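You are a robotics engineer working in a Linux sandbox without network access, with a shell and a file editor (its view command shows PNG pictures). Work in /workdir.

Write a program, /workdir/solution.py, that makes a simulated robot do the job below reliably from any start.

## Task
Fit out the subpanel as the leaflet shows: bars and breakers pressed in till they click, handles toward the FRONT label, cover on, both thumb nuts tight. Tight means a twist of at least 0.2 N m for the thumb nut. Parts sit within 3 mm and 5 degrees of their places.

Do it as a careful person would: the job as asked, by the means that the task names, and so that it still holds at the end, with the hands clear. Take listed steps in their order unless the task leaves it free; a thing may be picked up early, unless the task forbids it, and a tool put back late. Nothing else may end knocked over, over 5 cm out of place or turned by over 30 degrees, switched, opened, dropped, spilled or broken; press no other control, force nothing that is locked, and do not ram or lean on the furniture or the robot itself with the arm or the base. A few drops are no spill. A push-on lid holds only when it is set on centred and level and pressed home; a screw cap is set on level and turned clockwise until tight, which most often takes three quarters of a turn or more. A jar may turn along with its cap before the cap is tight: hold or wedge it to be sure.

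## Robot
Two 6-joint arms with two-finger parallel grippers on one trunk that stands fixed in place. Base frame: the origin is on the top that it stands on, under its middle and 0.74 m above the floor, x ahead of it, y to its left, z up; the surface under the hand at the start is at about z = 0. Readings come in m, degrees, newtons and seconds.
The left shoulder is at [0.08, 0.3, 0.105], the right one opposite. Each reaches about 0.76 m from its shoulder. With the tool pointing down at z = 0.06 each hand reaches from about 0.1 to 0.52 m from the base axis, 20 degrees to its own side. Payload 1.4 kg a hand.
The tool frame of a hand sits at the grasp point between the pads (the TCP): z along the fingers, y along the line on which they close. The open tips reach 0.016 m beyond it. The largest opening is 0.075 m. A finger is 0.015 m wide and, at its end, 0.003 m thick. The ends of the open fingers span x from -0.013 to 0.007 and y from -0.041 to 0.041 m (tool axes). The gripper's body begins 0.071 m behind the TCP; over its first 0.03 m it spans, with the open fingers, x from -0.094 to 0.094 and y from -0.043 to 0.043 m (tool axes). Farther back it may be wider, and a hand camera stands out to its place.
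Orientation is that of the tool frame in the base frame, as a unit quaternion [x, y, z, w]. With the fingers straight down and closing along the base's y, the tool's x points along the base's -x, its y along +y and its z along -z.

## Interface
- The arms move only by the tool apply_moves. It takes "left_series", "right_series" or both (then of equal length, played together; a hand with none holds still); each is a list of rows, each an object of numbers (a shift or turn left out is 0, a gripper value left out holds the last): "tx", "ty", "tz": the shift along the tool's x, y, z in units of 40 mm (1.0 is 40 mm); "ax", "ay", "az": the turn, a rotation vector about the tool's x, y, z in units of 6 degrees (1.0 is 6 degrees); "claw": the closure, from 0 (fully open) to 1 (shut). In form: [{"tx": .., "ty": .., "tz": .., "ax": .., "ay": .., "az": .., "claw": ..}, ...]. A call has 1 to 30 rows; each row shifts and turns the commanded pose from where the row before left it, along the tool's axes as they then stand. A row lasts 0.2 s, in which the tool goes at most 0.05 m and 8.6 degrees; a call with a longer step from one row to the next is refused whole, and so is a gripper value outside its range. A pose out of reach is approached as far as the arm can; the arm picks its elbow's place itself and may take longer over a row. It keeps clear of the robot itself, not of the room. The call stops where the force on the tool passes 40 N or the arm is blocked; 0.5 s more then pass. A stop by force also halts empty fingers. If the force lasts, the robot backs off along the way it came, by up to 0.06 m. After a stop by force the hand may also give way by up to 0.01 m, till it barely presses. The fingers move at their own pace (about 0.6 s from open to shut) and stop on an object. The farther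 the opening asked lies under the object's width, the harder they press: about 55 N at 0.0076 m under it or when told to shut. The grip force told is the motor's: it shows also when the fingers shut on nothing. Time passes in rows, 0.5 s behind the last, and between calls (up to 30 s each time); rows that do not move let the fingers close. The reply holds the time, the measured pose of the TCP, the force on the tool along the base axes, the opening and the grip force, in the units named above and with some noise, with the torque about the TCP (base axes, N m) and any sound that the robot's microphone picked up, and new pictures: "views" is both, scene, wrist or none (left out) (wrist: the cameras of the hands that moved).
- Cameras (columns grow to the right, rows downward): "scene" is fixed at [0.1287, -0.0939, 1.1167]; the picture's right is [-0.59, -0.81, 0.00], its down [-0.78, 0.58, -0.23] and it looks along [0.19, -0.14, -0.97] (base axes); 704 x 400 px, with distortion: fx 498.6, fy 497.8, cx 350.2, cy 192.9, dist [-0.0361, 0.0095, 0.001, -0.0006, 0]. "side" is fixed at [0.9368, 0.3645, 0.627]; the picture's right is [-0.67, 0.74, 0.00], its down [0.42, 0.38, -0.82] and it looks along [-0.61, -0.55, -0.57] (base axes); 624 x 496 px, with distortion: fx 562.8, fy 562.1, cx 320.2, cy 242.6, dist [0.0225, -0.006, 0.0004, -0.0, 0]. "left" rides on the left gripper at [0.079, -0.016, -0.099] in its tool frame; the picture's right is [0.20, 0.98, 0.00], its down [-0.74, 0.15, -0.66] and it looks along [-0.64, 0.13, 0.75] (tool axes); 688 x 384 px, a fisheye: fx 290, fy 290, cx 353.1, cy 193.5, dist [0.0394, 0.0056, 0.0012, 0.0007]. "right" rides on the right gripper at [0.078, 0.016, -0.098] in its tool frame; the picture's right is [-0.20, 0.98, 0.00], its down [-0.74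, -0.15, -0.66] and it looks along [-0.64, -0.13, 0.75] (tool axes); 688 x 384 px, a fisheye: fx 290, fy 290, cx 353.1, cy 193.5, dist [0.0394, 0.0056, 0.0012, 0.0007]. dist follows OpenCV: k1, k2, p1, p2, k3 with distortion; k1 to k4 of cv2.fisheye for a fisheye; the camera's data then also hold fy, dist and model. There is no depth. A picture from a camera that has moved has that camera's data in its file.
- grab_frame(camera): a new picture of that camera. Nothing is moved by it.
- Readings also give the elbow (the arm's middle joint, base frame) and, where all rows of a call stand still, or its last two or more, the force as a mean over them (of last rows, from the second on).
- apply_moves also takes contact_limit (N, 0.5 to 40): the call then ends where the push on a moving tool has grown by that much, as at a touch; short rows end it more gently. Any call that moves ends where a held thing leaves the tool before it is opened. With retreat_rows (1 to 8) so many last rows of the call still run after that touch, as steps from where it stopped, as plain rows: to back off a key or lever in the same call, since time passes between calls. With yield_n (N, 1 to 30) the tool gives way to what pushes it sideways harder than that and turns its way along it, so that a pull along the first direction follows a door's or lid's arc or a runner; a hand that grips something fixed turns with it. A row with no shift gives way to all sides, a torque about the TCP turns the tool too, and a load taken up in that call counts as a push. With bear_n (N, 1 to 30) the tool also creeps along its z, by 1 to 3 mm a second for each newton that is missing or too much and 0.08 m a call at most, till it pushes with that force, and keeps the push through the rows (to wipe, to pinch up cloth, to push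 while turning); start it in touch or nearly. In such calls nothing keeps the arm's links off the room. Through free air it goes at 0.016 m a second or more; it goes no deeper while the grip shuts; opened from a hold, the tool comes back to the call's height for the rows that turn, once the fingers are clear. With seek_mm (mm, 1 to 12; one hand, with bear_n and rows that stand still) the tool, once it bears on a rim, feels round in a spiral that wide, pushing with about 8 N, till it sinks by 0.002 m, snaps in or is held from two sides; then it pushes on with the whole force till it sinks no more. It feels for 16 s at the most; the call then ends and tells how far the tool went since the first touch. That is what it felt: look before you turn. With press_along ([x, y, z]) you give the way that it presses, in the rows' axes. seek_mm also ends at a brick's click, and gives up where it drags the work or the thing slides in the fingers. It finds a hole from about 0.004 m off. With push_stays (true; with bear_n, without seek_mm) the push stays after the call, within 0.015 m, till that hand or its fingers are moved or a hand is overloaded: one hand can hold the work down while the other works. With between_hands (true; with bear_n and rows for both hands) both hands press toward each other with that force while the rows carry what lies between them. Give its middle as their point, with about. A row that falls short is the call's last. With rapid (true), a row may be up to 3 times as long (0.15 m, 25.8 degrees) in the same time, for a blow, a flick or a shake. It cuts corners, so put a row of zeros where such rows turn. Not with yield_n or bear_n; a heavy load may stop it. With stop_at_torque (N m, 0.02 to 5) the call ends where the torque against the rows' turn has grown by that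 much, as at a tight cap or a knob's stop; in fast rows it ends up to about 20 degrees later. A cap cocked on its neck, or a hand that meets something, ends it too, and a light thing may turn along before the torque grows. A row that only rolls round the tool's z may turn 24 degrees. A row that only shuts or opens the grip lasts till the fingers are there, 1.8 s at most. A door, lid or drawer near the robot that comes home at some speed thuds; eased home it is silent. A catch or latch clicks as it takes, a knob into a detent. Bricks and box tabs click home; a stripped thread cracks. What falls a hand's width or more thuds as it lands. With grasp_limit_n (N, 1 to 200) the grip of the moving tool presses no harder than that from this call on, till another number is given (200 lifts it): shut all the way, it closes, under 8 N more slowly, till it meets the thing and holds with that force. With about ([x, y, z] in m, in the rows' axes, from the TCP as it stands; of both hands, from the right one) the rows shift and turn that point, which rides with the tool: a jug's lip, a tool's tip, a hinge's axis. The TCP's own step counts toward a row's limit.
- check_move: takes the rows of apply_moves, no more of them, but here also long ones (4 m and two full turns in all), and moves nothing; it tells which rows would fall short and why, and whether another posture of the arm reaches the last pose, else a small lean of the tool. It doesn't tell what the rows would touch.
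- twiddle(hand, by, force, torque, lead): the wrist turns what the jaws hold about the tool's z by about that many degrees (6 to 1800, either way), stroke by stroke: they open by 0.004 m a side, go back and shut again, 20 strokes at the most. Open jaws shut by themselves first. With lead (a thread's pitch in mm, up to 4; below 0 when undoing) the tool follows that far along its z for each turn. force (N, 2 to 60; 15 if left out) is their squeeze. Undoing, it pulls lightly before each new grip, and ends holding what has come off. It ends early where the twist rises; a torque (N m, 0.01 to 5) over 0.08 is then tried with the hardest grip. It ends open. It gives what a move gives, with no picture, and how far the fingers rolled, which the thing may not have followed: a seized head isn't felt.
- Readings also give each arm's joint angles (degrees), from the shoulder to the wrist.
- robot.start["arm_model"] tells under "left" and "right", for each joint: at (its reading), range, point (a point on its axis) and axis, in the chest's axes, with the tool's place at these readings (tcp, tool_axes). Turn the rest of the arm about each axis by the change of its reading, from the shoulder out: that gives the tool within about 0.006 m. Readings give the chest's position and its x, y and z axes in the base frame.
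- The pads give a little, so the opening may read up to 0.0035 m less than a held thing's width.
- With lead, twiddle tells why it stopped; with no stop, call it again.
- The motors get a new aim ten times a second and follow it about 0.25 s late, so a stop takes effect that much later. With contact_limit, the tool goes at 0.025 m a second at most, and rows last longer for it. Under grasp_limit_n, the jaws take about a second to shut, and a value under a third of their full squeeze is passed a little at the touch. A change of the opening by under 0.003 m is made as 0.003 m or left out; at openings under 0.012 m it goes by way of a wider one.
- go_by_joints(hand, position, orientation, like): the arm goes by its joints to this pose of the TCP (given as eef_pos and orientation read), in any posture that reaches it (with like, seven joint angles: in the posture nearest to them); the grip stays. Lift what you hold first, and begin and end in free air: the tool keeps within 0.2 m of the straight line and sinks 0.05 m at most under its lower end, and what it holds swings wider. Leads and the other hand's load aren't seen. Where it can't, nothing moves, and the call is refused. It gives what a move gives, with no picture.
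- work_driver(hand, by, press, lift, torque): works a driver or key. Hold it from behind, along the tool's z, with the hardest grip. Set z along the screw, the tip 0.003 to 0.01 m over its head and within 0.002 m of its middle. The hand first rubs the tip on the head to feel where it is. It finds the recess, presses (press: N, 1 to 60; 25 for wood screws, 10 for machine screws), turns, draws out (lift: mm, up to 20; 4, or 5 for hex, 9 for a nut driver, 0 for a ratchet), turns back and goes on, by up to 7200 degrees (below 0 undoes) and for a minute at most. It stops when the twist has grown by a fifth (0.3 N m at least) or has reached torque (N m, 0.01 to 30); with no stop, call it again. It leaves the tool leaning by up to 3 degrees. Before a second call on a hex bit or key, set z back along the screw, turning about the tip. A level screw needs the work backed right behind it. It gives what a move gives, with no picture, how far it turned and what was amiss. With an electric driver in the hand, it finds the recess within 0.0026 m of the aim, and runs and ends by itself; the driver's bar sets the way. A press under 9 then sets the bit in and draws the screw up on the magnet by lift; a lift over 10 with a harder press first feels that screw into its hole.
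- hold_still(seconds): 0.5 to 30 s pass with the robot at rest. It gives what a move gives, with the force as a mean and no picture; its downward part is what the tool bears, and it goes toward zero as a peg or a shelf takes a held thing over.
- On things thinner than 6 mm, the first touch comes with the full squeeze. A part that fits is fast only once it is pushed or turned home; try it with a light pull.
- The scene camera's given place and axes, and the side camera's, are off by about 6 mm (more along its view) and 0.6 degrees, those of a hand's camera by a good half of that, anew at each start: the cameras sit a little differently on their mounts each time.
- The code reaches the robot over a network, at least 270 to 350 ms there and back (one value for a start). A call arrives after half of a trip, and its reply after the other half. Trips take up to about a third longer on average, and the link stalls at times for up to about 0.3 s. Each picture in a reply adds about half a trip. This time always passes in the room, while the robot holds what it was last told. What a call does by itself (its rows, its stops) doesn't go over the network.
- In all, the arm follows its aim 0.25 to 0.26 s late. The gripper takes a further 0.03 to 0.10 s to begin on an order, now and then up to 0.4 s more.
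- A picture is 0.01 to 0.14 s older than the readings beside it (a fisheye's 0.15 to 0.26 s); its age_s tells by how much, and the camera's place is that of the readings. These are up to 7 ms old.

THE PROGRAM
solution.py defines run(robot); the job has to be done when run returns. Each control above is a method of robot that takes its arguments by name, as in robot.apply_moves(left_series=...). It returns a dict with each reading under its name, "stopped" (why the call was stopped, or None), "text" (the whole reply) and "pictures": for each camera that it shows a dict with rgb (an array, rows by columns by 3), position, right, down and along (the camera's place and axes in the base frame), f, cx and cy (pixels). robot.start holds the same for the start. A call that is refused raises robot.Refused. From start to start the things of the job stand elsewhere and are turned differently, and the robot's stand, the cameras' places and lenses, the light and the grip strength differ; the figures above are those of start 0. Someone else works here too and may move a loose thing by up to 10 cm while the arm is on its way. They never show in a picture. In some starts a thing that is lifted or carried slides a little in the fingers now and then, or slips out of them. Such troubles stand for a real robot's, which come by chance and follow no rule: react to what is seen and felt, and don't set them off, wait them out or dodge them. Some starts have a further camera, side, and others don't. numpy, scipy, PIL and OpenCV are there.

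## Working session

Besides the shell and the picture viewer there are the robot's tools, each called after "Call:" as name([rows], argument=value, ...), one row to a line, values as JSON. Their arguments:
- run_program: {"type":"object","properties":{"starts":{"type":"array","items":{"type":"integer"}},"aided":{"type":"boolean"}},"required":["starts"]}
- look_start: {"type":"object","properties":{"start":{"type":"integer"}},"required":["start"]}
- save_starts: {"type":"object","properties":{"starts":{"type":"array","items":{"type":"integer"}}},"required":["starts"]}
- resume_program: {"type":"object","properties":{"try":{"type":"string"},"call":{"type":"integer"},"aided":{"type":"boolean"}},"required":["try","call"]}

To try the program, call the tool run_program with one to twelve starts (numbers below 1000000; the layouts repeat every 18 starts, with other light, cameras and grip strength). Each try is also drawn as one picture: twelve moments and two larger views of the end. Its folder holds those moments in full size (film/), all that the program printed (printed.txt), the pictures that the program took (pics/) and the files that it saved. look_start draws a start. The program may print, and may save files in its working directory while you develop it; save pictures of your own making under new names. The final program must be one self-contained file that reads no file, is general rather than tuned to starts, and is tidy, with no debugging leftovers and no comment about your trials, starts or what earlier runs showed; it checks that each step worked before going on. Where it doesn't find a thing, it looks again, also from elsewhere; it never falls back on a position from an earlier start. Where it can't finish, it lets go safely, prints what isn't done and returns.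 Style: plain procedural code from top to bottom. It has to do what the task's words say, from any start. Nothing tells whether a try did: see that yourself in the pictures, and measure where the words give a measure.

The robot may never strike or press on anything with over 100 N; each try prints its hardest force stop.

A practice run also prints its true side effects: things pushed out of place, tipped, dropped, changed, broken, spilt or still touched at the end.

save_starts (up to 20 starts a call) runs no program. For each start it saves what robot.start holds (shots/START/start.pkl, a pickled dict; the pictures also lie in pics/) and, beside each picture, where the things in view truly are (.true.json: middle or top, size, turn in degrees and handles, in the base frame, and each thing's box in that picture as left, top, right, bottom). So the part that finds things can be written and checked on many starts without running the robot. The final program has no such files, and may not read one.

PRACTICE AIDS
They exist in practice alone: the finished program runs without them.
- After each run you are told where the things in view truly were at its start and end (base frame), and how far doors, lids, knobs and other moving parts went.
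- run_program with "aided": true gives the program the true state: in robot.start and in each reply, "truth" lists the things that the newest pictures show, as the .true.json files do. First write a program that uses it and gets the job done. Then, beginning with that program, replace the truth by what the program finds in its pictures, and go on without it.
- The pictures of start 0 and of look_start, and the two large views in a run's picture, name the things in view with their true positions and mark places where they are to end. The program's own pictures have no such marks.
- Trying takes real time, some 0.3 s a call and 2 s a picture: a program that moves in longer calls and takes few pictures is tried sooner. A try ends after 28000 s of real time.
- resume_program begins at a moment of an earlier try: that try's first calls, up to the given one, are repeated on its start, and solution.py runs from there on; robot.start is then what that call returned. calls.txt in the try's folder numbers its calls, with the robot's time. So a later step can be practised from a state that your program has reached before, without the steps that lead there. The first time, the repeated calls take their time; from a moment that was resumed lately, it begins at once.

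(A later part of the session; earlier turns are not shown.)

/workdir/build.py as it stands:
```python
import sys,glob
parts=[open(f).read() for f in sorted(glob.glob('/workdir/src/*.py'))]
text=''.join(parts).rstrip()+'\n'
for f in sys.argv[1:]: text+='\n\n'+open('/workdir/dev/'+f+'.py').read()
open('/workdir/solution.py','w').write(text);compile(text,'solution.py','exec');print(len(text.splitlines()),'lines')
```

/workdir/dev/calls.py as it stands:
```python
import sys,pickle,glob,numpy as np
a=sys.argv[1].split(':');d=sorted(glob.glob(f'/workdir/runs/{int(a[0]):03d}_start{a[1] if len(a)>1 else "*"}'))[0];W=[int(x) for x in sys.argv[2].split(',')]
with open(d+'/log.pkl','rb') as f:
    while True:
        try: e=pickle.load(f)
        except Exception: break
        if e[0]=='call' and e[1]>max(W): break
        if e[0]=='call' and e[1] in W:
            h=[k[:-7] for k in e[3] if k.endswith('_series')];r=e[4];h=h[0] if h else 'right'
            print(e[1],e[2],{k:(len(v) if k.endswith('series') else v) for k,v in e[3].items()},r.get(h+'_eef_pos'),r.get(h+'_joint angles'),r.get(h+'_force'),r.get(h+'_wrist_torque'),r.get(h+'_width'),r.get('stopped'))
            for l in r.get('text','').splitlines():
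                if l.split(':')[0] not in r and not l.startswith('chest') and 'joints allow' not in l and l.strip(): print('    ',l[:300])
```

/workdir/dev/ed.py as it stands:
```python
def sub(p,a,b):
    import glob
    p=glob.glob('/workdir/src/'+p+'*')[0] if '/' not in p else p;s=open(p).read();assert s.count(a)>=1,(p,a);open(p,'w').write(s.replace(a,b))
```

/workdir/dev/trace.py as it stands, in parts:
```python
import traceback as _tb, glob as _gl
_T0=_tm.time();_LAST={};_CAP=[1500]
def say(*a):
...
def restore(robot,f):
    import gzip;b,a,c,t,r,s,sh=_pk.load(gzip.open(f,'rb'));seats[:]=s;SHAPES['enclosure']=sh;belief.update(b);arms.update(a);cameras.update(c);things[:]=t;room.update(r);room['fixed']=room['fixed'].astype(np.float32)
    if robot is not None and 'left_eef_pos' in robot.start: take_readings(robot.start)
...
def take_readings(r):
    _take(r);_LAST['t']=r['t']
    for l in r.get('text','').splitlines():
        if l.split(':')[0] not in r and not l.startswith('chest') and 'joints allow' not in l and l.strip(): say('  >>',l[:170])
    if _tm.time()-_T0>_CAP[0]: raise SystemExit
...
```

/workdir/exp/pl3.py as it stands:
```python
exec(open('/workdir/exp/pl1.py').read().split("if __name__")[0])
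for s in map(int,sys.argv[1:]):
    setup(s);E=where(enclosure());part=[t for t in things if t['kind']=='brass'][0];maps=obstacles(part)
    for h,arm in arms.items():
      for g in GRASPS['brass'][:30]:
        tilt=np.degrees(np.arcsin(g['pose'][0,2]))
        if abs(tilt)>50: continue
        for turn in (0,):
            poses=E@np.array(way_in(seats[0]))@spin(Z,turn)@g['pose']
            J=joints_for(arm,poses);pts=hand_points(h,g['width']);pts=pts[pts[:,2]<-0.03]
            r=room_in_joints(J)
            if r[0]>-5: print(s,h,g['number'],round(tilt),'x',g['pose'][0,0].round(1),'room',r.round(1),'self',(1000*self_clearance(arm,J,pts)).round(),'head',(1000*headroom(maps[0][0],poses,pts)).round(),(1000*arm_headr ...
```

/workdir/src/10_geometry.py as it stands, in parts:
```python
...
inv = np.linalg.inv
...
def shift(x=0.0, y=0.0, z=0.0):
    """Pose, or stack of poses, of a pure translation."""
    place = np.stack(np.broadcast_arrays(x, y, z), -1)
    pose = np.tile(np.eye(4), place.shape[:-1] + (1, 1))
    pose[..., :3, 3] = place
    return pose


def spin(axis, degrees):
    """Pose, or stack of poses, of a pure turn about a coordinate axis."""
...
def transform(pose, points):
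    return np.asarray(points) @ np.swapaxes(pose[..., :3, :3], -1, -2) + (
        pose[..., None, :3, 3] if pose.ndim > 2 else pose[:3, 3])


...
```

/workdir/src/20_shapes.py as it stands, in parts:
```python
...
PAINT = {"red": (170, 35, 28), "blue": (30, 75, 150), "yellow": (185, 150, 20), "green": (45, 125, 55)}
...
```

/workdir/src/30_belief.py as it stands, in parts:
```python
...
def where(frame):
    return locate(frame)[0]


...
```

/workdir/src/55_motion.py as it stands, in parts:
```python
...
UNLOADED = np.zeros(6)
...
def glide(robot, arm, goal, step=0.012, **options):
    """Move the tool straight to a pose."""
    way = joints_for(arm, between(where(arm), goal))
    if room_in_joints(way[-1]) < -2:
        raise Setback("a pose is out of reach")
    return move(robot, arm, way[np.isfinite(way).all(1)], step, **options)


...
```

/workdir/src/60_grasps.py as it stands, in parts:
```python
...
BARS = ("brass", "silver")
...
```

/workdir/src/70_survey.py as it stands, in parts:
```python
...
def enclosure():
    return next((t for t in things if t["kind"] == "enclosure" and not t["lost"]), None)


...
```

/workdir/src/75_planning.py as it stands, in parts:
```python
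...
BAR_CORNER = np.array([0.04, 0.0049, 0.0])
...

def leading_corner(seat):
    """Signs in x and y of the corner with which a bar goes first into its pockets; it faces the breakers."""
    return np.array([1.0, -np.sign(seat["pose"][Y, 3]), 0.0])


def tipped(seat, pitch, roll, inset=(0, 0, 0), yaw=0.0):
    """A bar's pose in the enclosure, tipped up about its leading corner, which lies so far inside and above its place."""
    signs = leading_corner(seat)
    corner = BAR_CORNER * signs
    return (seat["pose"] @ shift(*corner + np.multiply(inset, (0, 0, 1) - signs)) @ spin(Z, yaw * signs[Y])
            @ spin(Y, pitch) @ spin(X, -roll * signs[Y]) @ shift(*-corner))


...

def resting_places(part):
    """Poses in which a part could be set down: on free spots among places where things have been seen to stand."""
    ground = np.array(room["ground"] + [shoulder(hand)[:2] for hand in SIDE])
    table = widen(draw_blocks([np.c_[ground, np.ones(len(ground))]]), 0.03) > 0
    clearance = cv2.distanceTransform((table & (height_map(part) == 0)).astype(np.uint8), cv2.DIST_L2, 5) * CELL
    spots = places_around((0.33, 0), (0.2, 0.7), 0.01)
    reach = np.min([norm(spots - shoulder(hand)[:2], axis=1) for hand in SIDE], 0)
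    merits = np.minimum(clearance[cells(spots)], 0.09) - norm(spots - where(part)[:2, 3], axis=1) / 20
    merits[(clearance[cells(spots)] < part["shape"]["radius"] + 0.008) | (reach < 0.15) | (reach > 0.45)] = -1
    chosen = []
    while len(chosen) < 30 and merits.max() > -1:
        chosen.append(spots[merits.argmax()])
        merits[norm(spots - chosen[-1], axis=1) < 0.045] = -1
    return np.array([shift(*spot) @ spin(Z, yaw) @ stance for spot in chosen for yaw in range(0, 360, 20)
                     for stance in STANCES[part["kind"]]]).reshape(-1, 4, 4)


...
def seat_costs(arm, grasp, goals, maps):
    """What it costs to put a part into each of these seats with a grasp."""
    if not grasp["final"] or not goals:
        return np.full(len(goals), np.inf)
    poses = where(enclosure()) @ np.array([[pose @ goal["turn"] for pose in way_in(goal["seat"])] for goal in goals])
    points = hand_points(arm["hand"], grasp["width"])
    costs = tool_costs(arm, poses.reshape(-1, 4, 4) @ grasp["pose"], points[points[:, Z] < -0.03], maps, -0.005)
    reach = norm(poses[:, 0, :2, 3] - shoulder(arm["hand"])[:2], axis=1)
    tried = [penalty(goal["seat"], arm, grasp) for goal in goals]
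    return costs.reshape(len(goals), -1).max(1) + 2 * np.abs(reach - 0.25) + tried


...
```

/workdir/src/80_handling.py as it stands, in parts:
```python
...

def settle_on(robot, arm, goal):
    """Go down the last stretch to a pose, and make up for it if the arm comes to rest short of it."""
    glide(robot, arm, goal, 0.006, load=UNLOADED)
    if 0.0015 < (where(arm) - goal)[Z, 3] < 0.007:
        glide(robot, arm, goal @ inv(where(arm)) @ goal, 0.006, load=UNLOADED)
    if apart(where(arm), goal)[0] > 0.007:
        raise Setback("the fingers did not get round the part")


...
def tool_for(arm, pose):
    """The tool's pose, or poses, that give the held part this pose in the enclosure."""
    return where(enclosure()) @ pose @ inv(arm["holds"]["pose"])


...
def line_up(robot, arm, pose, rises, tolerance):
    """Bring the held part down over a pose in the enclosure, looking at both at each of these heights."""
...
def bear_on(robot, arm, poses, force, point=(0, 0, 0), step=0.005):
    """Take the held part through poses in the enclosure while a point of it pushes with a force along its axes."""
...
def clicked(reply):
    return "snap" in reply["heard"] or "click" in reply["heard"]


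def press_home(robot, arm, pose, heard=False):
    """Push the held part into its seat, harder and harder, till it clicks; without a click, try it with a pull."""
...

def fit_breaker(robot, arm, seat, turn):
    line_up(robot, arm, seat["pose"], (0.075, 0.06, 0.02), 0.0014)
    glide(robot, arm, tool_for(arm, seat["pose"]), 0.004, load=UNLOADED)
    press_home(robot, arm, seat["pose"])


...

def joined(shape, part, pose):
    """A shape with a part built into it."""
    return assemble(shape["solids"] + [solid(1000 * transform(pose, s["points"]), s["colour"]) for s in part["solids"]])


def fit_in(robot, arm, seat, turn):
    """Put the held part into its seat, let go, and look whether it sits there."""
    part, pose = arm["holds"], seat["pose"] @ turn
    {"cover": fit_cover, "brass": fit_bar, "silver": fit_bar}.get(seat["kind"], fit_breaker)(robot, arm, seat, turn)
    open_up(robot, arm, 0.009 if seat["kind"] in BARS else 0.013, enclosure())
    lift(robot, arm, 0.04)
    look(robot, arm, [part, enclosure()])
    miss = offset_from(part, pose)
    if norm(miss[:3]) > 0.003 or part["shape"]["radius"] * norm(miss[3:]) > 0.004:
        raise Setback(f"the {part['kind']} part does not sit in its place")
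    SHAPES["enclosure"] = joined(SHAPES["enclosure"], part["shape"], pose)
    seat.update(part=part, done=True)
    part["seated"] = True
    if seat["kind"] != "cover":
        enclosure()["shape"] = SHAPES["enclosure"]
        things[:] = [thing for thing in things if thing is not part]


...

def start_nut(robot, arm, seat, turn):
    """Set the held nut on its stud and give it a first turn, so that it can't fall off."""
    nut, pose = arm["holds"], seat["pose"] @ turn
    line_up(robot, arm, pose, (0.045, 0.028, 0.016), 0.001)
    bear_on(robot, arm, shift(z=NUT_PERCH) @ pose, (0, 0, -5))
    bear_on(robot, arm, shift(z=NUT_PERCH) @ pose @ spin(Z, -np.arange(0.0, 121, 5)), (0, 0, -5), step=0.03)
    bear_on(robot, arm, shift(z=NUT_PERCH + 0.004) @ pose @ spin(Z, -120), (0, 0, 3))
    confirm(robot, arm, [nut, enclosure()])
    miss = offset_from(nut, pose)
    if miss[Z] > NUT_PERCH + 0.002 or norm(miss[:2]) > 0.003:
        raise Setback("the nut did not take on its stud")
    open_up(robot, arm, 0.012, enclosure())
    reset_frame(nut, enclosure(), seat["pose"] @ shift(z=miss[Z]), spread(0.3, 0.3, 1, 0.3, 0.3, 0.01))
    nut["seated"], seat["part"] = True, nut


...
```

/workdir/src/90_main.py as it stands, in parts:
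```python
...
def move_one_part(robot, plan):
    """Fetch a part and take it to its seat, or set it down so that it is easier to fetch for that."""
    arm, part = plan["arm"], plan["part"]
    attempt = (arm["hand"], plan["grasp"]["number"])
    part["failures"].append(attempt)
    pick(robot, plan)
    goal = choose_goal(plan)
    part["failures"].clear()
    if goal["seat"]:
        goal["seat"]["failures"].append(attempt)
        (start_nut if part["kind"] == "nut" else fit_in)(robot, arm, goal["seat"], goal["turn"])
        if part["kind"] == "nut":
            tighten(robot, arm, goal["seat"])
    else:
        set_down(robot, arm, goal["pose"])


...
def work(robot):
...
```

```bash
cd /workdir; cat > /tmp/e.py <<'EOF'
exec(open('/workdir/dev/ed.py').read())
s=open('/workdir/src/75_planning.py').read()
a=s.index('def leading_corner');b=s.index('def resting_places')
s=s[:a]+'''def tipped(goal, pitch, roll, inset=(0, 0, 0), yaw=0.0):
    """A bar's pose in the enclosure, tipped up about its leading corner, which lies so far inside and above its place."""
    signs = goal["corner"]
    corner = BAR_CORNER * signs
    return (goal["seat"]["pose"] @ shift(*corner + np.multiply(inset, (0, 0, 1) - signs))
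            @ spin(Z, yaw * signs[X] * signs[Y]) @ spin(Y, pitch * signs[X]) @ spin(X, -roll * signs[Y])
            @ shift(*-corner) @ goal["turn"])


def way_in(goal):
    """Poses in the enclosure through which a part has to pass."""
    pose, kind = goal["pose"], goal["seat"]["kind"]
    if kind in BARS:
        return [pose, tipped(goal, 6, 15), tipped(goal, 6, 15, (0, 0, 0.02))]
    if kind == "nut":
        return [shift(z=0.025) @ pose, pose @ spin(Z, -120)]
    return [pose, shift(z=0.06 if kind in PAINT else 0.03) @ pose]


def seat_goals(part):
    """The open seats for a part, each with every turn in which it may sit there.

    A bar may go in with either end first; the signs of its leading corner say which. That corner faces the breakers.
    """
    turns = {"nut": range(0, 360, 30), "brass": (0, 180), "silver": (0, 180)}.get(part["kind"], (0,))
    if part["kind"] == "cover":
        turns = (180 * ((inv(where(enclosure())) @ where(part))[X, X] < 0),)
    return [{"seat": seat, "turn": spin(Z, turn), "pose": seat["pose"] @ spin(Z, turn),
             "corner": np.array([end, -np.sign(seat["pose"][Y, 3]), 0.0])}
            for seat in seats if seat["kind"] == part["kind"] and not seat["part"]
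            for turn in turns for end in ((1, -1) if part["kind"] in BARS else (1,))]


'''+s[b:]
s=s.replace('''np.array([[pose @ goal["turn"] for pose in way_in(goal["seat"])] for goal in goals])''','''np.array([way_in(goal) for goal in goals])''')
open('/workdir/src/75_planning.py','w').write(s)
s=open('/workdir/src/80_handling.py').read()
a=s.index('def fit_breaker');b=s.index('def joined')
s=s[:a]+'''def fit_breaker(robot, arm, goal):
    line_up(robot, arm, goal["pose"], (0.075, 0.06, 0.02), 0.0014)
    glide(robot, arm, tool_for(arm, goal["pose"]), 0.004, load=UNLOADED)
    press_home(robot, arm, goal["pose"])


def fit_bar(robot, arm, goal):
    """The pockets leave no play, so one corner goes in first, is slid against their walls, and the rest follows."""
    signs = goal["corner"]
    corner = transform(goal["turn"], BAR_CORNER * signs)
    line_up(robot, arm, tipped(goal, 6, 15, (0.003, 0.002, 0)), (0.04, 0.02, 0.009), 0.0015)
    stages = [([tipped(goal, 6, 15, (0.003, 0.002, 0.003))], (0, 0, 3), corner),
              ([tipped(goal, 6, 15, (0.003, 0.0005, 0.001))], (0, 2.2, 3), corner),
              ([tipped(goal, 6, 15, (0, 0.0005, 0.001))], (2.2, 2.2, 3), corner),
              ([tipped(goal, pitch, 15, (0, 0.0005, 0.001), 0.7) for pitch in (4, 2, 0)], (2.2, 2.2, 3), corner / 2),
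              ([tipped(goal, 0, roll) for roll in (15, 10, 5, 0)], (1.1, 2.2, 5), (0, 0, 0))]
    heard = [clicked(bear_on(robot, arm, poses, force * (signs - (0, 0, 1)), point)) for poses, force, point in stages]
    press_home(robot, arm, goal["pose"], any(heard))


def fit_cover(robot, arm, goal):
    pose = goal["pose"]
    line_up(robot, arm, pose, (0.05, 0.038, 0.02), 0.0015)
    bear_on(robot, arm, [shift(z=0.01) @ pose, pose], (0, 0, 0))
    bear_on(robot, arm, pose, (0, 0, -6), inv(arm["holds"]["pose"])[:3, 3] * (1, 1, 0))


'''+s[b:]
open('/workdir/src/80_handling.py','w').write(s)
sub('80_','''def fit_in(robot, arm, seat, turn):''','''def fit_in(robot, arm, goal):''')
sub('80_','''    part, pose = arm["holds"], seat["pose"] @ turn
    {"cover": fit_cover, "brass": fit_bar, "silver": fit_bar}.get(seat["kind"], fit_breaker)(robot, arm, seat, turn)''','''    part, seat, pose = arm["holds"], goal["seat"], goal["pose"]
    {"cover": fit_cover, "brass": fit_bar, "silver": fit_bar}.get(seat["kind"], fit_breaker)(robot, arm, goal)''')
sub('80_','''def start_nut(robot, arm, seat, turn):''','''def start_nut(robot, arm, goal):''')
sub('80_','''    nut, pose = arm["holds"], seat["pose"] @ turn''','''    nut, seat, pose = arm["holds"], goal["seat"], goal["pose"]''')
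sub('90_','''(robot, arm, goal["seat"], goal["turn"])''','''(robot, arm, goal)''')
sub('/workdir/dev/trace.py',"if l.split(':')[0] not in r and not l.startswith('chest') and 'joints allow' not in l and l.strip()","if (l.split(':')[0] not in r or 'out of reach' in l or l.startswith('heard') or l.startswith('stopped')) and not l.startswith('chest') and 'joints allow' not in l and l.strip()")
sub('/workdir/dev/calls.py',"if l.split(':')[0] not in r and not","if (l.split(':')[0] not in r or 'out of reach' in l or l.startswith('heard')) and not")
sub('/workdir/dev/trace.py','_CAP=[1500]','_CAP=[2400]')
EOF
python /tmp/e.py; sed -i 's/way_in(seats\[0\]))@spin(Z,turn)/way_in(seat_goals(part)[1]))/' exp/pl3.py; OMP_NUM_THREADS=1 python exp/pl3.py 15 | grep left; (OMP_NUM_THREADS=1 python exp/pl1.py 15 2 5 6 7 &  OMP_NUM_THREADS=1 python exp/pl1.py 8 10 13 16 17; wait)
```

```text
15 left 6 30 x -0.9 room [ 9.1 14.9 12.3] self [195. 212. 204.] head [26. 16. 36.] [174. 160. 180.] [-80.  56.  40.  53.  -6.   8.]
15 left 8 36 x -0.8 room [18.7 22.6 20.8] self [217. 224. 220.] head [12.  2. 22.] [165. 152. 172.] [-80.  47.  59.  37.  -7.   8.]
15 left 10 42 x -0.7 room [25.3 28.6 27.1] self [230. 233. 230.] head [ -3. -13.   7.] [158. 142. 162.] [-80.  41.  73.  24.  -8.   7.]
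15 left 12 48 x -0.7 room [30.7 33.5 32.3] self [239. 240. 238.] head [-18. -27.  -7.] [148. 130. 150.] [-79.  37.  83.  11.  -9.   7.]
15 19 11 cover yaw 0 si0R:0.5 br0L:2.1 bl0R:0.4 re0R:0.1 ye0R:0.2 re0R:0.2 bl0R:0.4 ye0R:0.5 bl0R:0.6 re0R:0.6 gr0R>0:1.3 gr0R:0.1 re1L>0:2.6 re0R:0.6 bl2R>2:3.6 bl2R>0:2.4 bl0R:0.4 co0R:0.2 nu0R:0.0
8 19 12 cover yaw 0 si0R:0.6 br0R:0.8 ye0R:0.0 re0R:0.0 bl0R:0.0 ye0R:0.0 bl0R:0.0 re0R:0.1 gr0R:0.6 re0R:0.7 re0R>0:1.2 re0R:0.0 bl2L>0:2.3 bl0R:0.3 bl1R>1:3.4 bl1R>0:2.0 bl0R:0.0 co0R:0.0 nu0R:0.6
10 17 6 cover yaw 0 br0R:0.6 si0R:0.5 ye0R:0.0 re0R:0.0 re0R:0.0 bl0R:0.0 bl0R:0.0 re0R:0.0 bl0R:0.1 gr0R:0.3 re0R:1.1 bl1R>0:2.0 bl0R:0.0 ye1L>0:2.3 ye0R:0.3 co0R:0.0 nu0R:0.8
2 19 9 cover yaw 0 br0L:0.6 si0R:0.6 ye0R:0.0 re0R:0.0 bl0R:0.1 bl0R:0.1 re0L:0.5 re0L:0.3 ye0L:0.9 bl0L:2.1 gr0R>0:2.1 gr0L:0.4 bl0R>0:2.3 bl0R:0.2 re2L>2:3.5 re2L>0:2.0 re0R:0.4 co0R:0.2 nu0L:0.4
5 17 6 cover yaw 0 br0R:0.7 si0R:0.6 re0R:0.0 bl0R:0.0 re0R:0.0 re0R:0.0 bl0R:0.0 ye0R:0.1 ye0R:0.1 bl0R:0.1 bl0R:0.6 re0R>0:1.3 re0R:0.1 gr2R>0:2.0 gr0R:0.0 co0R:0.1 nu0R:0.0
13 20 12 cover yaw 0 br0L:0.6 si0R:0.9 ye0R:0.0 re0R:0.0 bl0R:0.0 re0L:0.5 re0L:0.4 bl0L:0.8 bl0R>0:1.6 bl0R:0.1 bl0R>0:1.4 bl0R:0.1 gr0R>0:1.8 gr0L:0.4 re0L>0:1.8 re0R:0.8 ye0L>0:2.0 ye0R:0.8 co0R:0.1 nu0L:0.3
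6 18 8 cover yaw 0 br0R:1.0 si0R:1.2 re0R:0.0 bl0R:0.0 gr0R:0.1 ye0R:0.1 bl0R:0.2 bl0R:0.2 re0R:0.2 re0R:1.1 ye0R>0:1.4 ye0R:0.2 bl0L>0:1.7 bl0R:0.5 re0L>0:1.7 re0R:0.5 co0R:0.1 nu0R:0.1
16 17 6 cover yaw 0 si0R:0.5 br0R:0.3 ye0R:0.0 re0R:0.0 bl0R:0.0 re0R:0.0 ye0R:0.0 bl0R:0.0 re0R:0.0 gr0R:0.4 bl0R:1.2 re0L>0:1.5 re0R:0.3 bl1R>0:2.3 bl0R:0.0 co0R:0.0 nu0R:0.9
17 20 14 cover yaw 0 si0R:0.5 br0R:0.5 bl0R:0.0 re0R:0.0 ye0R:0.0 bl0R:0.1 bl0R:0.2 ye0R:0.2 re0R>0:1.3 re0R:0.1 bl0R>0:1.4 bl0R:0.2 re0L>0:1.6 re0R:0.4 re0R:1.6 gr2R>2:3.3 gr2R>0:2.1 gr0R:0.1 co0R:0.1 nu0L:0.5
7 23 20 cover yaw 0 si0R:0.5 br1R>4:3.2 br4R:1.0 re0R:0.0 ye0R:0.1 re0R:0.1 bl0R:0.1 gr0R:0.2 bl0R:0.3 bl0L>0:1.6 bl0R:0.4 re0L>0:1.6 re0R:0.4 re0L>0:1.6 re0R:0.4 ye2R>0:3.1 ye0R:0.1 bl2R>2:3.3 bl2R>0:2.1 bl0R:0.1 co0R:0.0 nu0R>0:2.0 nu0R:0.0
```

```bash
cd /workdir; cat > dev/resume.py <<'EOF'
restore(robot,open('/workdir/dev/resume.txt').read().strip())
work(robot)
EOF
python build.py hooks trace
```

```text
2043 lines
```

Call:
run_program(starts=[0,15])

```text
start 0: the program ran to its end; ended at 1436 s after 611 calls; force stops 0; side effects: sub breaker4 is still touched; picture: runs/022_start0/film.png
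truly, at the start (base frame, m): subpanel enclosure middle [0.296, -0.202, 0.033], turned -91.0 degrees; panel cover middle [0.497, -0.205, 0.01], turned -91.0 degrees; brass ground bar middle [0.475, 0.025, 0.008], turned -100.0 degrees; silver neutral bar middle [0.452, -0.455, 0.008], turned -91.0 degrees; green double breaker middle [0.382, -0.442, 0.033], turned -79.0 degrees; red twenty amp breaker middle [0.292, 0.017, 0.012], turned -106.0 degrees; red twenty amp breaker middle [0.265, -0.4, 0.033], turned -90.0 degrees; blue fifteen amp breaker middle [0.162, 0.014, 0.033], turned -103.0 degrees; yellow twenty five amp breaker middle [0.398, 0.004, 0.033], turned -93.0 degrees; blue fifteen amp breaker middle [0.277, -0.454, 0.012], turned -112.0 degrees; blue fifteen amp breaker middle [0.283, 0.158, 0.012], turned 73.0 degrees; red twenty amp breaker middle [0.38, 0.052, 0.033], turned -90.0 degrees; yellow twenty five amp breaker middle [0.188, -0.499, 0.033], turned -102.0 degrees; red twenty amp breaker middle [0.435, 0.167, 0.012], turned 139.0 degrees; blue fifteen amp breaker middle [0.399, -0.538, 0.033], turned -76.0 degrees; thumb nut middle [0.543, 0.07, 0.008], turned -67.0 degrees
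truly, at the end (base frame, m): subpanel enclosure middle [0.296, -0.202, 0.033], turned -91.0 degrees; panel cover middle [0.497, -0.205, 0.01], turned -91.0 degrees; brass ground bar middle [0.235, -0.171, 0.038], turned -91.0 degrees; silver neutral bar middle [0.357, -0.234, 0.038], turned -91.0 degrees; green double breaker middle [0.299, -0.075, 0.043], turned -91.0 degrees; red twenty amp breaker middle [0.292, 0.017, 0.012], turned -106.0 degrees; red twenty amp breaker middle [0.295, -0.266, 0.043], turned -91.0 degrees; blue fifteen amp breaker middle [0.296, -0.215, 0.043], turned -92.0 degrees; yellow twenty five amp breaker middle [0.294, -0.291, 0.043], turned -92.0 degrees; blue fifteen amp breaker middle [-0.213, -0.613, 0.173], turned 50.0 degrees; blue fifteen amp breaker middle [0.283, 0.158, 0.012], turned 73.0 degrees; red twenty amp breaker middle [0.293, -0.317, 0.043], turned -91.0 degrees; yellow twenty five amp breaker middle [0.297, -0.19, 0.043], turned -91.0 degrees; red twenty amp breaker middle [0.435, 0.167, 0.012], turned 139.0 degrees; blue fifteen amp breaker middle [0.296, -0.241, 0.044], turned -91.0 degrees; thumb nut middle [0.543, 0.07, 0.008], turned -67.0 degrees
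Setback: the red part is not seen where it should be
Setback: the blue part is not seen where it should be
Setback: the blue part is not seen where it should be
Setback: the blue part is not seen where it should be
Setback: the blue part is not seen where it should be
Setback: the blue part is not seen where it should be
Setback: the blue part is not seen where it should be
Setback: the blue part did not click in
Setback: the blue part is not seen where it should be
Setback: the blue part is not seen where it should be
Setback: the blue part is not seen where it should be
Setback: the blue part is not seen where it should be
Not done: red, red, blue, blue, cover, nut, nut

start 15: the program ran to its end; ended at 549 s after 138 calls; force stops 0; side effects: none; picture: runs/022_start15/film.png
truly, at the start (base frame, m): subpanel enclosure middle [0.207, -0.302, 0.033], turned -90.0 degrees; panel cover middle [0.395, -0.29, 0.01], turned -90.0 degrees; brass ground bar middle [0.364, -0.056, 0.008], turned -81.0 degrees; silver neutral bar middle [0.394, -0.544, 0.008], turned -74.0 degrees; green double breaker middle [0.299, -0.537, 0.033], turned -86.0 degrees; red twenty amp breaker middle [0.141, -0.082, 0.012], turned 82.0 degrees; red twenty amp breaker middle [0.177, -0.514, 0.033], turned -87.0 degrees; blue fifteen amp breaker middle [0.152, -0.019, 0.033], turned -93.0 degrees; yellow twenty five amp breaker middle [0.241, -0.077, 0.033], turned -101.0 degrees; blue fifteen amp breaker middle [0.198, -0.561, 0.033], turned -84.0 degrees; blue fifteen amp breaker middle [0.136, 0.074, 0.033], turned -89.0 degrees; red twenty amp breaker middle [0.264, -0.016, 0.033], turned -95.0 degrees; yellow twenty five amp breaker middle [0.077,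 -0.51, 0.033], turned -69.0 degrees; red twenty amp breaker middle [0.336, 0.041, 0.033], turned -94.0 degrees; blue fifteen amp breaker middle [0.268, -0.633, 0.012], turned 178.0 degrees; thumb nut middle [0.441, -0.014, 0.008], turned 134.0 degrees
truly, at the end (base frame, m): subpanel enclosure middle [0.207, -0.302, 0.033], turned -90.0 degrees; panel cover middle [0.395, -0.29, 0.01], turned -90.0 degrees; brass ground bar middle [0.145, -0.272, 0.038], turned -89.0 degrees; silver neutral bar middle [0.368, -0.598, 0.008], turned -75.0 degrees; green double breaker middle [0.299, -0.537, 0.033], turned -86.0 degrees; red twenty amp breaker middle [0.141, -0.082, 0.012], turned 82.0 degrees; red twenty amp breaker middle [0.177, -0.514, 0.033], turned -87.0 degrees; blue fifteen amp breaker middle [0.152, -0.019, 0.033], turned -93.0 degrees; yellow twenty five amp breaker middle [0.241, -0.077, 0.033], turned -101.0 degrees; blue fifteen amp breaker middle [0.198, -0.561, 0.033], turned -84.0 degrees; blue fifteen amp breaker middle [0.136, 0.074, 0.033], turned -89.0 degrees; red twenty amp breaker middle [0.264, -0.016, 0.033], turned -95.0 degrees; yellow twenty five amp breaker middle [0.077, -0.51, 0.033], turned -69.0 degrees; red twenty amp breaker middle [0.336, 0.041, 0.033], turned -94.0 degrees; blue fifteen amp breaker middle [0.268, -0.633, 0.012], turned 178.0 degrees; thumb nut middle [0.441, -0.014, 0.008], turned 134.0 degrees
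Setback: the silver part is not seen where it should be
Not done: silver, green, red, red, blue, yellow, blue, blue, red, yellow, red, blue, cover, nut, nut
```

```bash
cd /workdir; cat runs/022_start0/trace.txt | cut -c1-170 | head -330
```

```text
[0] == survey ['enclosure', 'brass', 'silver', 'green', 'red', 'red', 'blue', 'yellow', 'blue', 'blue', 'red', 'yellow', 'red', 'blue', 'cover', 'nut', 'nut']
[3] found enclosure 0 [ 297 -192] su 0.61 sc 1.03
[3] found cover 0 [ 497 -195] su 0.87 sc 1.01
[22] found nut 0 [544  76] su 0.96 sc 0.99
[22] found brass 0 [476  31] su 0.92 sc 0.93
[22] found nut 2 [422 -12] su 0.70 sc 0.91
[22] found red 0 [380  57] su 0.89 sc 0.47
[22] found red 2 [434 174] su 0.95 sc 0.75
[31] found silver 0 [ 453 -451] su 0.74 sc 0.74
[33] found green 0 [ 384 -438] su 0.88 sc 0.77
[33] found blue 0 [ 401 -535] su 0.79 sc 0.75
[33] found blue 1 [ 278 -452] su 0.68 sc 0.56
[35] found red 0 [ 265 -396] su 0.77 sc 0.62
[35] found yellow 0 [ 188 -496] su 0.87 sc 0.57
[39] found red 2 [291  22] su 0.66 sc 0.87
[39] found blue 3 [284 167] su 0.70 sc 0.29
[41] found blue 0 [160  18] su 0.91 sc 0.55
[62] found yellow 0 [397   9] su 0.85 sc 0.27
[64] surveyed, missing [] real 231
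[64] == brass st0 [475  31] right g6/0 cost 1.2 real 232 cpu 51 t 256
[67]   look bra 0.66/1.4/456
[69]   look bra 0.54/0.9/481
[70]   down [0.7, 1.0, 0.5, 0.0, 0.2, -0.1]
[71]   width 0.0093
[73]   look bra 0.54/1.0/298
[73]  goal 0 in hand [-0.4, 0.2, -0.6, 0.9, -0.3, -0.2]
[75]   look bra 0.59/1.4/303 enc 0.65/1.5/2860
[77]   look bra 0.55/0.3/292 enc 0.67/1.4/2771
[77]   off [1.9, 0.6, 1.4, 0.2, -0.3, 0.6]
[80]   look bra 0.56/0.4/294 enc 0.64/1.2/2783
[80]   off [-0.1, -0.8, -0.4, 0.1, -0.0, -0.7]
[82]   look bra 0.54/0.3/291 enc 0.63/0.6/2700
[82]   off [0.0, -0.7, 1.2, -0.3, 0.1, 0.2]
[83]   bear [-0.0, 0.0, -3.0] F [0.7, -1.0, 5.9] off [-0.6, 0.4, 1.7, 0.2, 0.2, 0.1]
[84]   bear [-0.0, 2.2, -3.0] F [-2.6, 0.7, 5.1] off [0.3, -0.9, 1.0, -0.1, 0.0, 0.0]
[85]   bear [-2.2, 2.2, -3.0] F [-3.2, -3.8, 5.7] off [-2.2, -0.6, 0.9, -0.0, -0.2, 0.1]
[86]   bear [-2.2, 2.2, -3.0] F [-1.2, -1.7, 4.5] off [-2.0, -0.8, 2.2, -0.6, 0.9, 0.0]
[87]   >> heard: snap
[87]   bear [-1.1, 2.2, -5.0] F [-0.5, -1.8, 7.5] off [-2.0, -0.3, 2.4, 0.1, 0.1, -0.1]
[88]   bear [0, 0, -12] F [-1.1, -3.3, 16.6] off [-3.8, -0.4, 1.6, -0.1, 0.8, -0.5]
[89]   bear [0, 0, 0] F [0.6, -2.2, 5.4] off [-2.5, -0.0, 2.3, -0.1, 0.5, -0.4]
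[93]   look bra 0.58/1.1/563 enc 0.58/1.0/2922
[93]   off [1.6, 0.2, 1.9, 1.2, -0.5, -0.2]
[93] == silver st0 [ 454 -451] right g2/6 cost 1.1 real 304 cpu 55 t 322
[95]   look sil 0.82/1.9/358
[97]   look sil 0.75/1.3/414
[98]   down [-1.0, 0.2, 0.5, 6.6, 0.1, 0.0]
[99]   width 0.009
[101]   look sil 0.63/2.3/300
[101]  goal 1 in hand [0.1, -0.5, -1.5, -1.3, 0.4, 0.5]
[103]   look sil 0.67/1.3/234 enc 0.66/1.9/2544
[105]   look sil 0.67/2.0/234 enc 0.65/1.5/2475
[105]   off [3.0, 0.9, 2.1, -1.2, -1.9, -1.0]
[108]   look sil 0.60/0.9/223 enc 0.66/1.3/2446
[108]   off [-0.5, -0.7, 0.6, 0.1, 0.3, 0.1]
[110]   look sil 0.58/0.8/225 enc 0.65/0.9/2352
[110]   off [0.6, 0.1, -0.2, -0.5, 0.3, -0.1]
[111]   bear [0.0, -0.0, -3.0] F [1.6, -0.7, 0.0] off [1.6, -2.1, -2.1, -0.3, 0.1, -0.3]
[112]   bear [0.0, -2.2, -3.0] F [3.6, -0.7, 3.1] off [1.1, -1.3, -1.0, -0.0, -0.3, 0.0]
[113]   bear [2.2, -2.2, -3.0] F [2.9, 2.0, 0.3] off [0.6, -1.6, -1.0, -0.2, -0.3, 0.3]
[114]   bear [2.2, -2.2, -3.0] F [0.5, 1.1, 3.0] off [2.5, -0.9, -0.0, -0.5, 0.3, -0.3]
[115]   >> heard: snap
[115]   bear [1.1, -2.2, -5.0] F [0.5, 1.0, 3.7] off [2.4, -1.6, -0.6, -0.2, -1.1, 0.0]
[116]   bear [0, 0, -12] F [-1.6, 0.2, 10.7] off [1.7, -0.0, -0.8, -0.0, -0.9, -0.0]
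[117]   bear [0, 0, 0] F [2.0, 2.9, -0.9] off [1.1, 0.2, -0.3, 0.1, -0.6, -0.1]
[121]   look sil 0.85/3.6/328 enc 0.61/2.1/2794
[121]   off [-0.3, -1.4, 1.0, -4.5, 0.1, 0.5]
[121] == blue st0 [159  19] right g1/0 cost 0.0 real 377 cpu 58 t 381
[123]   look blu 0.95/2.2/786
[125]   look blu 0.91/1.6/889
[126]   down [0.4, 2.0, -0.9, -0.2, 0.2, -0.4]
[127]   width 0.0434
[129]   look blu 0.89/0.6/892
[129]  goal 7 in hand [-1.0, -0.1, 1.0, 0.0, -0.0, 0.1]
[131]   look blu 0.70/1.6/740 enc 0.71/1.4/2692
[133]   look blu 0.70/0.5/710 enc 0.75/0.8/2971
[133]   off [0.1, -0.6, 0.2, -0.0, 0.2, -0.0]
[135]   look blu 0.77/0.5/692 enc 0.74/1.1/2871
[135]   off [0.3, -0.7, 0.1, -0.0, 0.2, 0.0]
[137]   bear [0, 0, -12] F [-0.3, 0.6, 10.3] off [-0.7, -0.0, -0.6, -0.2, 0.3, -0.2]
[138]   >> heard: snap
[138]   bear [0, 0, -22] F [-0.5, 1.4, 17.7] off [-1.6, -0.6, -1.8, -0.2, 0.3, -0.2]
[139]   bear [0, 0, 0] F [-1.8, -0.8, -5.4] off [-0.6, 0.0, -1.0, 0.0, 0.0, -0.2]
[143]   look blu 0.85/0.8/522 enc 0.73/0.6/2954
[143]   off [0.1, 0.3, -0.5, 0.7, -0.2, -0.4]
[143] == red st0 [ 266 -397] right g1/0 cost 0.1 real 432 cpu 60 t 429
[145]   look red 0.77/2.1/793
[147]   look red 0.73/1.3/880
[148]   down [0.1, -0.8, 0.0, 0.1, -0.1, 0.0]
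[149]   width 0.0434
[151]   look red 0.83/0.4/858
[151]  goal 9 in hand [-0.1, -0.1, 0.1, -0.0, 0.4, 0.0]
[153]   look red 0.78/0.6/725 enc 0.69/1.1/2064
[155]   look red 0.77/0.4/705 enc 0.74/0.8/1958
[155]   off [-1.1, -0.3, 0.4, 0.1, 0.1, -0.4]
[157]   look red 0.76/0.2/686 enc 0.72/1.0/2370
[157]   off [-0.2, -0.9, 0.5, -0.2, -0.1, -0.2]
[159]   bear [0, 0, -12] F [0.2, 1.0, 10.9] off [-0.5, 0.3, -0.3, 0.2, 0.2, 0.1]
[160]   >> heard: snap
[160]   bear [0, 0, -22] F [-3.5, 1.5, 20.2] off [-0.3, -0.3, -1.7, -0.1, 0.0, -0.1]
[161]   bear [0, 0, 0] F [-1.1, -0.7, -5.1] off [0.4, -0.1, -0.9, 0.1, -0.2, -0.0]
[165]   look red 0.81/0.6/521 enc 0.71/0.9/2412
[165]   off [0.0, 0.2, -0.4, 0.6, -0.1, -0.3]
[165] == yellow st0 [ 188 -497] right g0/0 cost 0.1 real 485 cpu 63 t 473
[167]   look yel 0.89/0.8/850
[169]   look yel 0.89/0.9/932
[170]   down [-0.6, 0.0, -0.5, 0.1, -0.1, 0.2]
[171]   width 0.0434
[173]   look yel 0.84/1.1/939
[173]  goal 6 in hand [0.3, -0.3, 0.4, -0.2, -0.2, -0.2]
[175]   look yel 0.76/1.3/766 enc 0.60/1.2/2592
[177]   look yel 0.73/0.9/782 enc 0.62/1.3/3051
[177]   off [0.2, 0.4, -3.7, -0.4, -0.2, -0.2]
[179]   look yel 0.74/1.7/738 enc 0.62/0.4/3282
[179]   off [0.5, 0.8, -0.1, -0.0, -0.2, -0.1]
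[181]   bear [0, 0, -12] F [0.2, 0.2, 11.6] off [1.4, 0.8, -0.1, 0.3, -0.4, -0.0]
[182]   bear [0, 0, -22] F [-1.5, 0.0, 20.1] off [2.1, 0.5, -1.4, -0.0, -0.6, -0.1]
[183]   bear [0, 0, -30] F [0.4, -0.3, 26.4] off [3.2, -1.9, -4.5, -0.3, -0.8, -0.1]
[184]   >> heard: snap
[184]   bear [0, 0, -37] F [-0.8, 0.2, 31.0] off [4.0, -2.3, -5.5, -0.5, -1.1, -0.0]
[185]   bear [0, 0, 0] F [-2.2, 0.2, -6.0] off [0.4, 0.5, -0.1, 0.4, -0.1, -0.0]
[189]   look yel 0.79/0.9/572 enc 0.63/1.0/3520
[189]   off [-0.4, 0.6, 0.5, 0.5, 0.2, -0.0]
[189] == blue st0 [ 401 -534] right g0/0 cost 0.2 real 555 cpu 66 t 528
[191]   look blu 0.95/1.8/812
[193]   look blu 0.94/1.7/880
[195]   down [-0.6, 0.6, -0.6, -0.1, -0.2, -0.1]
[196]   width 0.0434
[198]   look blu 0.96/1.0/898
[198]  goal 8 in hand [0.4, -0.3, 0.5, 0.1, 0.1, 0.1]
[200]   look blu 0.79/1.0/757 enc 0.74/0.9/3356
[202]   look blu 0.82/0.9/744 enc 0.73/1.5/3477
[202]   off [1.3, 0.0, -0.1, 0.1, -0.3, 0.2]
[204]   look blu 0.87/0.9/665 enc 0.76/1.5/4449
[204]   off [-0.2, -0.1, -0.2, -0.1, -0.1, -0.3]
[206]   bear [0, 0, -12] F [0.8, 0.0, 10.6] off [1.0, -0.2, -0.7, 0.1, -0.4, 0.2]
[207]   >> heard: snap
[207]   bear [0, 0, -22] F [-3.5, 0.5, 17.1] off [1.7, -0.7, -2.7, -0.4, -0.6, 0.0]
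[208]   >> heard: pop
[208]   bear [0, 0, 0] F [0.4, 0.3, -2.1] off [0.2, 0.3, 1.2, 0.1, -0.2, 0.0]
[212]   look blu 0.93/0.7/536 enc 0.74/1.0/4502
[212]   off [1.1, 1.0, 1.2, 0.6, -0.7, 0.1]
[212] == yellow st0 [398   9] right g1/6 cost 0.8 real 614 cpu 69 t 575
[214]   look yel 0.81/1.4/753
[216]   look yel 0.80/1.3/838
[218]   down [-1.2, 2.0, -3.1, 6.0, -0.1, -0.1]
[219]   width 0.0443
[221]   look yel 0.81/5.2/864
[221]  goal 10 in hand [2.2, -0.8, 2.9, -5.9, -0.1, -0.1]
[223]   look yel 0.77/1.0/756 enc 0.61/0.5/2215
[225]   look yel 0.80/0.7/751 enc 0.67/0.8/2369
[225]   off [1.8, 0.6, -0.5, 0.0, 0.0, -0.1]
[228]   look yel 0.75/0.5/789 enc 0.66/0.9/2258
[228]   off [-0.4, -0.5, 1.5, -0.2, -0.0, 0.3]
[230]   look yel 0.81/0.4/731 enc 0.66/0.7/2875
[230]   off [-0.3, -0.4, -0.9, 0.1, -0.0, 0.1]
[232]   bear [0, 0, -12] F [0.0, 0.4, 11.5] off [-0.7, -0.7, -0.0, -0.2, 0.1, 0.2]
[233]   >> heard: snap
[233]   bear [0, 0, -22] F [-1.7, 0.2, 19.9] off [-0.7, -1.7, -2.9, -0.7, 0.1, -0.0]
[234]   bear [0, 0, 0] F [-0.7, -0.8, -4.4] off [0.2, 0.1, -0.6, 0.0, -0.1, -0.0]
[238]   look yel 0.84/0.7/558 enc 0.72/0.4/3557
[238]   off [0.2, 0.1, -0.1, 0.3, 0.4, -0.4]
[238] == red st0 [380  57] right g1/12 cost 1.3 real 683 cpu 73 t 632
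[240]   look red 0.88/1.9/840
[242]   look red 0.94/1.8/958
[244]   down [-0.2, 3.8, -5.6, 11.9, -0.1, -0.2]
[245]   width 0.045
[247]   look red 0.86/8.9/976 BAD
[248]   look red 0.86/7.7/976 BAD
[248] PRINT Setback: the red part is not seen where it should be
[248] == free hands
[250]   look red 0.83/7.0/974 BAD
[252]   look red 0.86/6.5/958 BAD
[258]   look red 0.90/2.7/785
[258] == red st0 [181  88] right g0/0 cost 0.4 real 727 cpu 74 t 672
[260]   look red 0.93/2.5/781
[262]   look red 0.89/1.8/878
[263]   down [-1.9, -0.1, -1.2, -0.2, -0.0, 0.4]
[264]   width 0.0434
[266]   look red 0.83/1.1/893
[266]  goal 11 in hand [1.4, -0.3, 1.1, -0.0, 0.4, -0.2]
[268]   look red 0.77/1.8/751 enc 0.84/0.9/2241
[270]   look red 0.82/1.1/770 enc 0.83/1.0/2407
[270]   off [3.8, -0.3, -1.7, -0.2, 0.1, -0.4]
[273]   look red 0.82/0.9/773 enc 0.83/0.8/2414
[273]   off [-1.0, -0.3, 1.8, 0.1, -0.0, 0.1]
[275]   look red 0.79/0.7/718 enc 0.82/1.0/3154
[275]   off [-0.5, 0.1, -1.1, -0.1, -0.1, 0.1]
[277]   bear [0, 0, -12] F [-0.9, -0.4, 11.3] off [1.4, -0.7, -0.2, -0.1, -0.3, 0.3]
[278]   bear [0, 0, -22] F [-1.6, -1.0, 20.1] off [1.7, -0.5, -0.7, -0.1, -0.4, 0.3]
[279]   >> heard: snap
[279]   bear [0, 0, -30] F [0.9, -2.5, 25.2] off [1.8, -2.7, -2.9, -0.7, -0.4, 0.3]
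[280]   bear [0, 0, 0] F [0.3, -2.6, -4.7] off [0.6, -0.8, -0.6, -0.1, -0.1, 0.3]
[284]   look red 0.80/1.1/597 enc 0.79/0.8/2844
[284]   off [0.8, 0.5, 0.2, 0.7, -1.0, 0.8]
[284] == green st0 [ 383 -437] right g0/0 cost 1.7 real 810 cpu 81 t 729
[286]   look gre 0.93/1.4/983
[288]   look gre 0.90/1.1/1123
[289]   down [0.2, 0.3, -0.0, 0.3, 0.4, -0.1]
[290]   width 0.0437
[292]   look gre 0.90/1.0/1150
[292]  goal table st0 [ 390 -440] in hand [-0.3, -0.3, 0.3, -0.4, 0.0, 0.1]
[294]   look gre 0.87/0.6/1147
[300]   look gre 0.92/2.2/1034
[300] == green st0 [ 390 -437] right g1/0 cost 0.5 real 848 cpu 82 t 764
[302]   look gre 0.95/1.6/992
[304]   look gre 0.94/0.9/1088
[305]   down [-1.2, 1.0, -0.3, -0.2, -0.1, 0.2]
[306]   width 0.0437
[308]   look gre 0.89/0.4/1122
[308]  goal 2 in hand [0.8, -0.1, 0.5, 0.2, 0.4, -0.1]
[311]   look gre 0.78/1.1/1014 enc 0.68/0.6/1056
[313]   look gre 0.79/0.5/1004 enc 0.68/0.7/1114
[313]   off [0.3, -0.1, -0.2, -0.0, -0.2, 0.1]
[315]   look gre 0.75/0.4/907 enc 0.60/1.8/1220
[315]   off [-0.6, 0.1, -1.3, 0.0, 0.0, 0.0]
[317]   bear [0, 0, -12] F [0.7, 0.8, 10.3] off [-1.2, 0.1, -1.0, -0.2, 0.1, 0.2]
[318]   bear [0, 0, -22] F [-0.2, 0.0, 17.8] off [-1.1, -0.2, -1.9, -0.1, 0.2, 0.2]
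[319]   >> heard: snap
[319]   bear [0, 0, -30] F [-1.8, -0.7, 22.2] off [-1.4, -0.4, -2.8, -0.2, 0.1, 0.2]
[320]   bear [0, 0, 0] F [-1.0, -0.7, -5.5] off [-0.3, 0.0, -1.0, 0.0, -0.1, 0.2]
[324]   look gre 0.74/2.1/812 enc 0.72/0.9/1296
[324]   off [-2.7, -0.5, -0.9, -0.6, 1.9, 0.1]
[324] == blue st1 [ 270 -482] right g32/0 cost 3.3 real 932 cpu 89 t 819
[326]   look blu 0.92/2.0/527
[328]   look blu 0.88/2.1/610
[329]   down [0.2, -0.4, -0.4, -0.0, 0.0, 0.0]
[330]   width 0.0434
[332]   look blu 0.93/0.5/594
[332]  goal table st1 [ 335 -439] in hand [-0.3, 0.0, 0.8, 0.0, 0.7, 0.1]
[335]   look blu 0.83/0.5/596
[341]   look blu 0.82/0.7/536
[341] == blue st1 [ 336 -439] right g11/0 cost 2.1 real 979 cpu 95 t 861
[343]   look blu 0.49/2.3/925
[345]   look blu 0.65/1.9/952
[346]   down [-0.9, -0.3, -0.2, 0.4, -0.0, 0.1]
[347]   width 0.0434
[349]   look blu 0.64/3.5/884
[349]  goal table st0 [ 340 -460] in hand [-1.3, -0.7, 1.3, -1.2, -0.1, -0.8]
[351]   look blu 0.61/1.1/886
[357]   look blu 0.66/1.3/739
[357] == blue st0 [ 339 -461] right g0/0 cost 0.1 real 1023 cpu 97 t 903
[359]   look blu 0.56/2.3/803
[361]   look blu 0.54/2.0/895
[362]   down [-0.8, -0.5, -0.5, 0.1, -0.2, 0.1]
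[363]   width 0.0434
[365]   look blu 0.44/1.9/906
[365]  goal 12 in hand [2.0, 0.2, 2.0, 0.6, -2.2, 0.2]
[367]   look blu 0.41/2.6/902 BAD enc 0.84/0.9/2016
[368]   look blu 0.40/2.2/901 BAD enc 0.84/0.4/2021
[368] PRINT Setback: the blue part is not seen where it should be
[368] == free hands
[370]   look blu 0.50/1.4/897
[372]   look blu 0.43/0.8/909
[378]   look blu 0.54/1.2/817
[378] == blue st0 [ 310 -462] right g0/0 cost 0.4 real 1078 cpu 100 t 951
[380]   look blu 0.54/1.7/800
[382]   look blu 0.52/1.6/892
[383]   down [0.2, -0.2, 0.1, 0.1, -0.1, -0.1]
[384]   width 0.0434
[386]   look blu 0.42/2.0/904 BAD
[387]   look blu 0.41/1.7/904 BAD
[387] PRINT Setback: the blue part is not seen where it should be
[387] == free hands
[389]   look blu 0.46/1.9/906
[391]   look blu 0.40/0.7/899 BAD
[397]   look blu 0.52/1.9/815
[397] == blue st0 [ 311 -462] right g0/0 cost 1.3 real 1115 cpu 103 t 984
[399]   look blu 0.53/1.2/810
[401]   look blu 0.49/1.1/886
[402]   down [-1.0, 0.2, -0.4, 0.0, -0.3, -0.1]
[403]   width 0.0434
[405]   look blu 0.41/2.1/908 BAD
[406]   look blu 0.38/2.1/908 BAD
[406] PRINT Setback: the blue part is not seen where it should be
[406] == free hands
[408]   look blu 0.45/1.7/910
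[410]   look blu 0.42/0.6/898
[416]   look blu 0.52/1.9/827
[416] == blue st0 [ 320 -460] right g43/0 cost 1.9 real 1159 cpu 108 t 1017
[418]   look blu 0.66/1.2/898
[420]   look blu 0.59/3.1/1074
[421]   down [-1.5, -0.6, 1.3, -0.1, 0.0, 0.1]
[422]   width 0.0239
[424]   look blu 0.34/5.0/950 BAD
[425]   look blu 0.43/1.5/932
[425]  goal table st0 [ 320 -460] in hand [2.1, -0.4, -2.5, -0.7, 0.0, -0.1]
[427]   look blu 0.37/1.1/914 BAD
[433]   look blu 0.49/0.9/839
[433] == blue st0 [ 321 -460] right g1/0 cost 0.1 real 1199 cpu 109 t 1053
[435]   look blu 0.59/3.3/802
[437]   look blu 0.58/1.5/869
[439]   down [0.3, 0.6, -2.1, -0.3, 0.2, 0.0]
[440]   width 0.0434
[442]   look blu 0.55/1.0/879
[442]  goal 5 in hand [-0.3, -0.3, 2.2, 0.9, -0.4, -0.2]
[445]   look blu 0.39/2.7/732 BAD enc 0.78/0.7/3959
[446]   look blu 0.38/2.6/735 BAD enc 0.78/0.6/3936
[446] PRINT Setback: the blue part is not seen where it should be
[446] == free hands
[448]   look blu 0.49/1.9/763
[450]   look blu 0.58/1.3/900
[456]   look blu 0.58/1.8/821
[456] == blue st0 [130   9] right g1/0 cost 0.4 real 1259 cpu 111 t 1102
[458]   look blu 0.57/2.0/810
[460]   look blu 0.56/2.0/887
[461]   down [0.2, -0.2, -1.2, -0.0, 0.2, -0.0]
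[462]   width 0.0434
[464]   look blu 0.45/3.0/903
[464]  goal 12 in hand [2.0, -0.7, 1.3, -0.9, -2.7, -0.2]
[466]   look blu 0.33/2.7/733 BAD enc 0.68/0.7/2120
[467]   look blu 0.33/2.4/733 BAD enc 0.66/0.6/2117
[467] PRINT Setback: the blue part is not seen where it should be
[467] == free hands
[469]   look blu 0.37/1.1/796 BAD
[472]   look blu 0.50/0.8/903
[478]   look blu 0.59/2.3/787
[478] == blue st0 [ 305 -462] right g0/0 cost 0.7 real 1316 cpu 115 t 1148
[480]   look blu 0.54/2.8/811
[482]   look blu 0.51/1.9/903
[483]   down [-0.1, -0.1, -0.4, 0.2, 0.2, -0.1]
[484]   width 0.0434
[486]   look blu 0.41/2.1/905 BAD
[487]   look blu 0.44/2.0/905
[487]  goal 5 in hand [1.6, 0.2, 1.9, 0.6, -2.4, 0.2]
[489]   look blu 0.38/1.7/747 BAD enc 0.65/1.2/3253
[490]   look blu 0.40/1.8/744 BAD enc 0.64/1.1/3258
[490] PRINT Setback: the blue part is not seen where it should be
[490] == free hands
[492]   look blu 0.47/2.1/787
```

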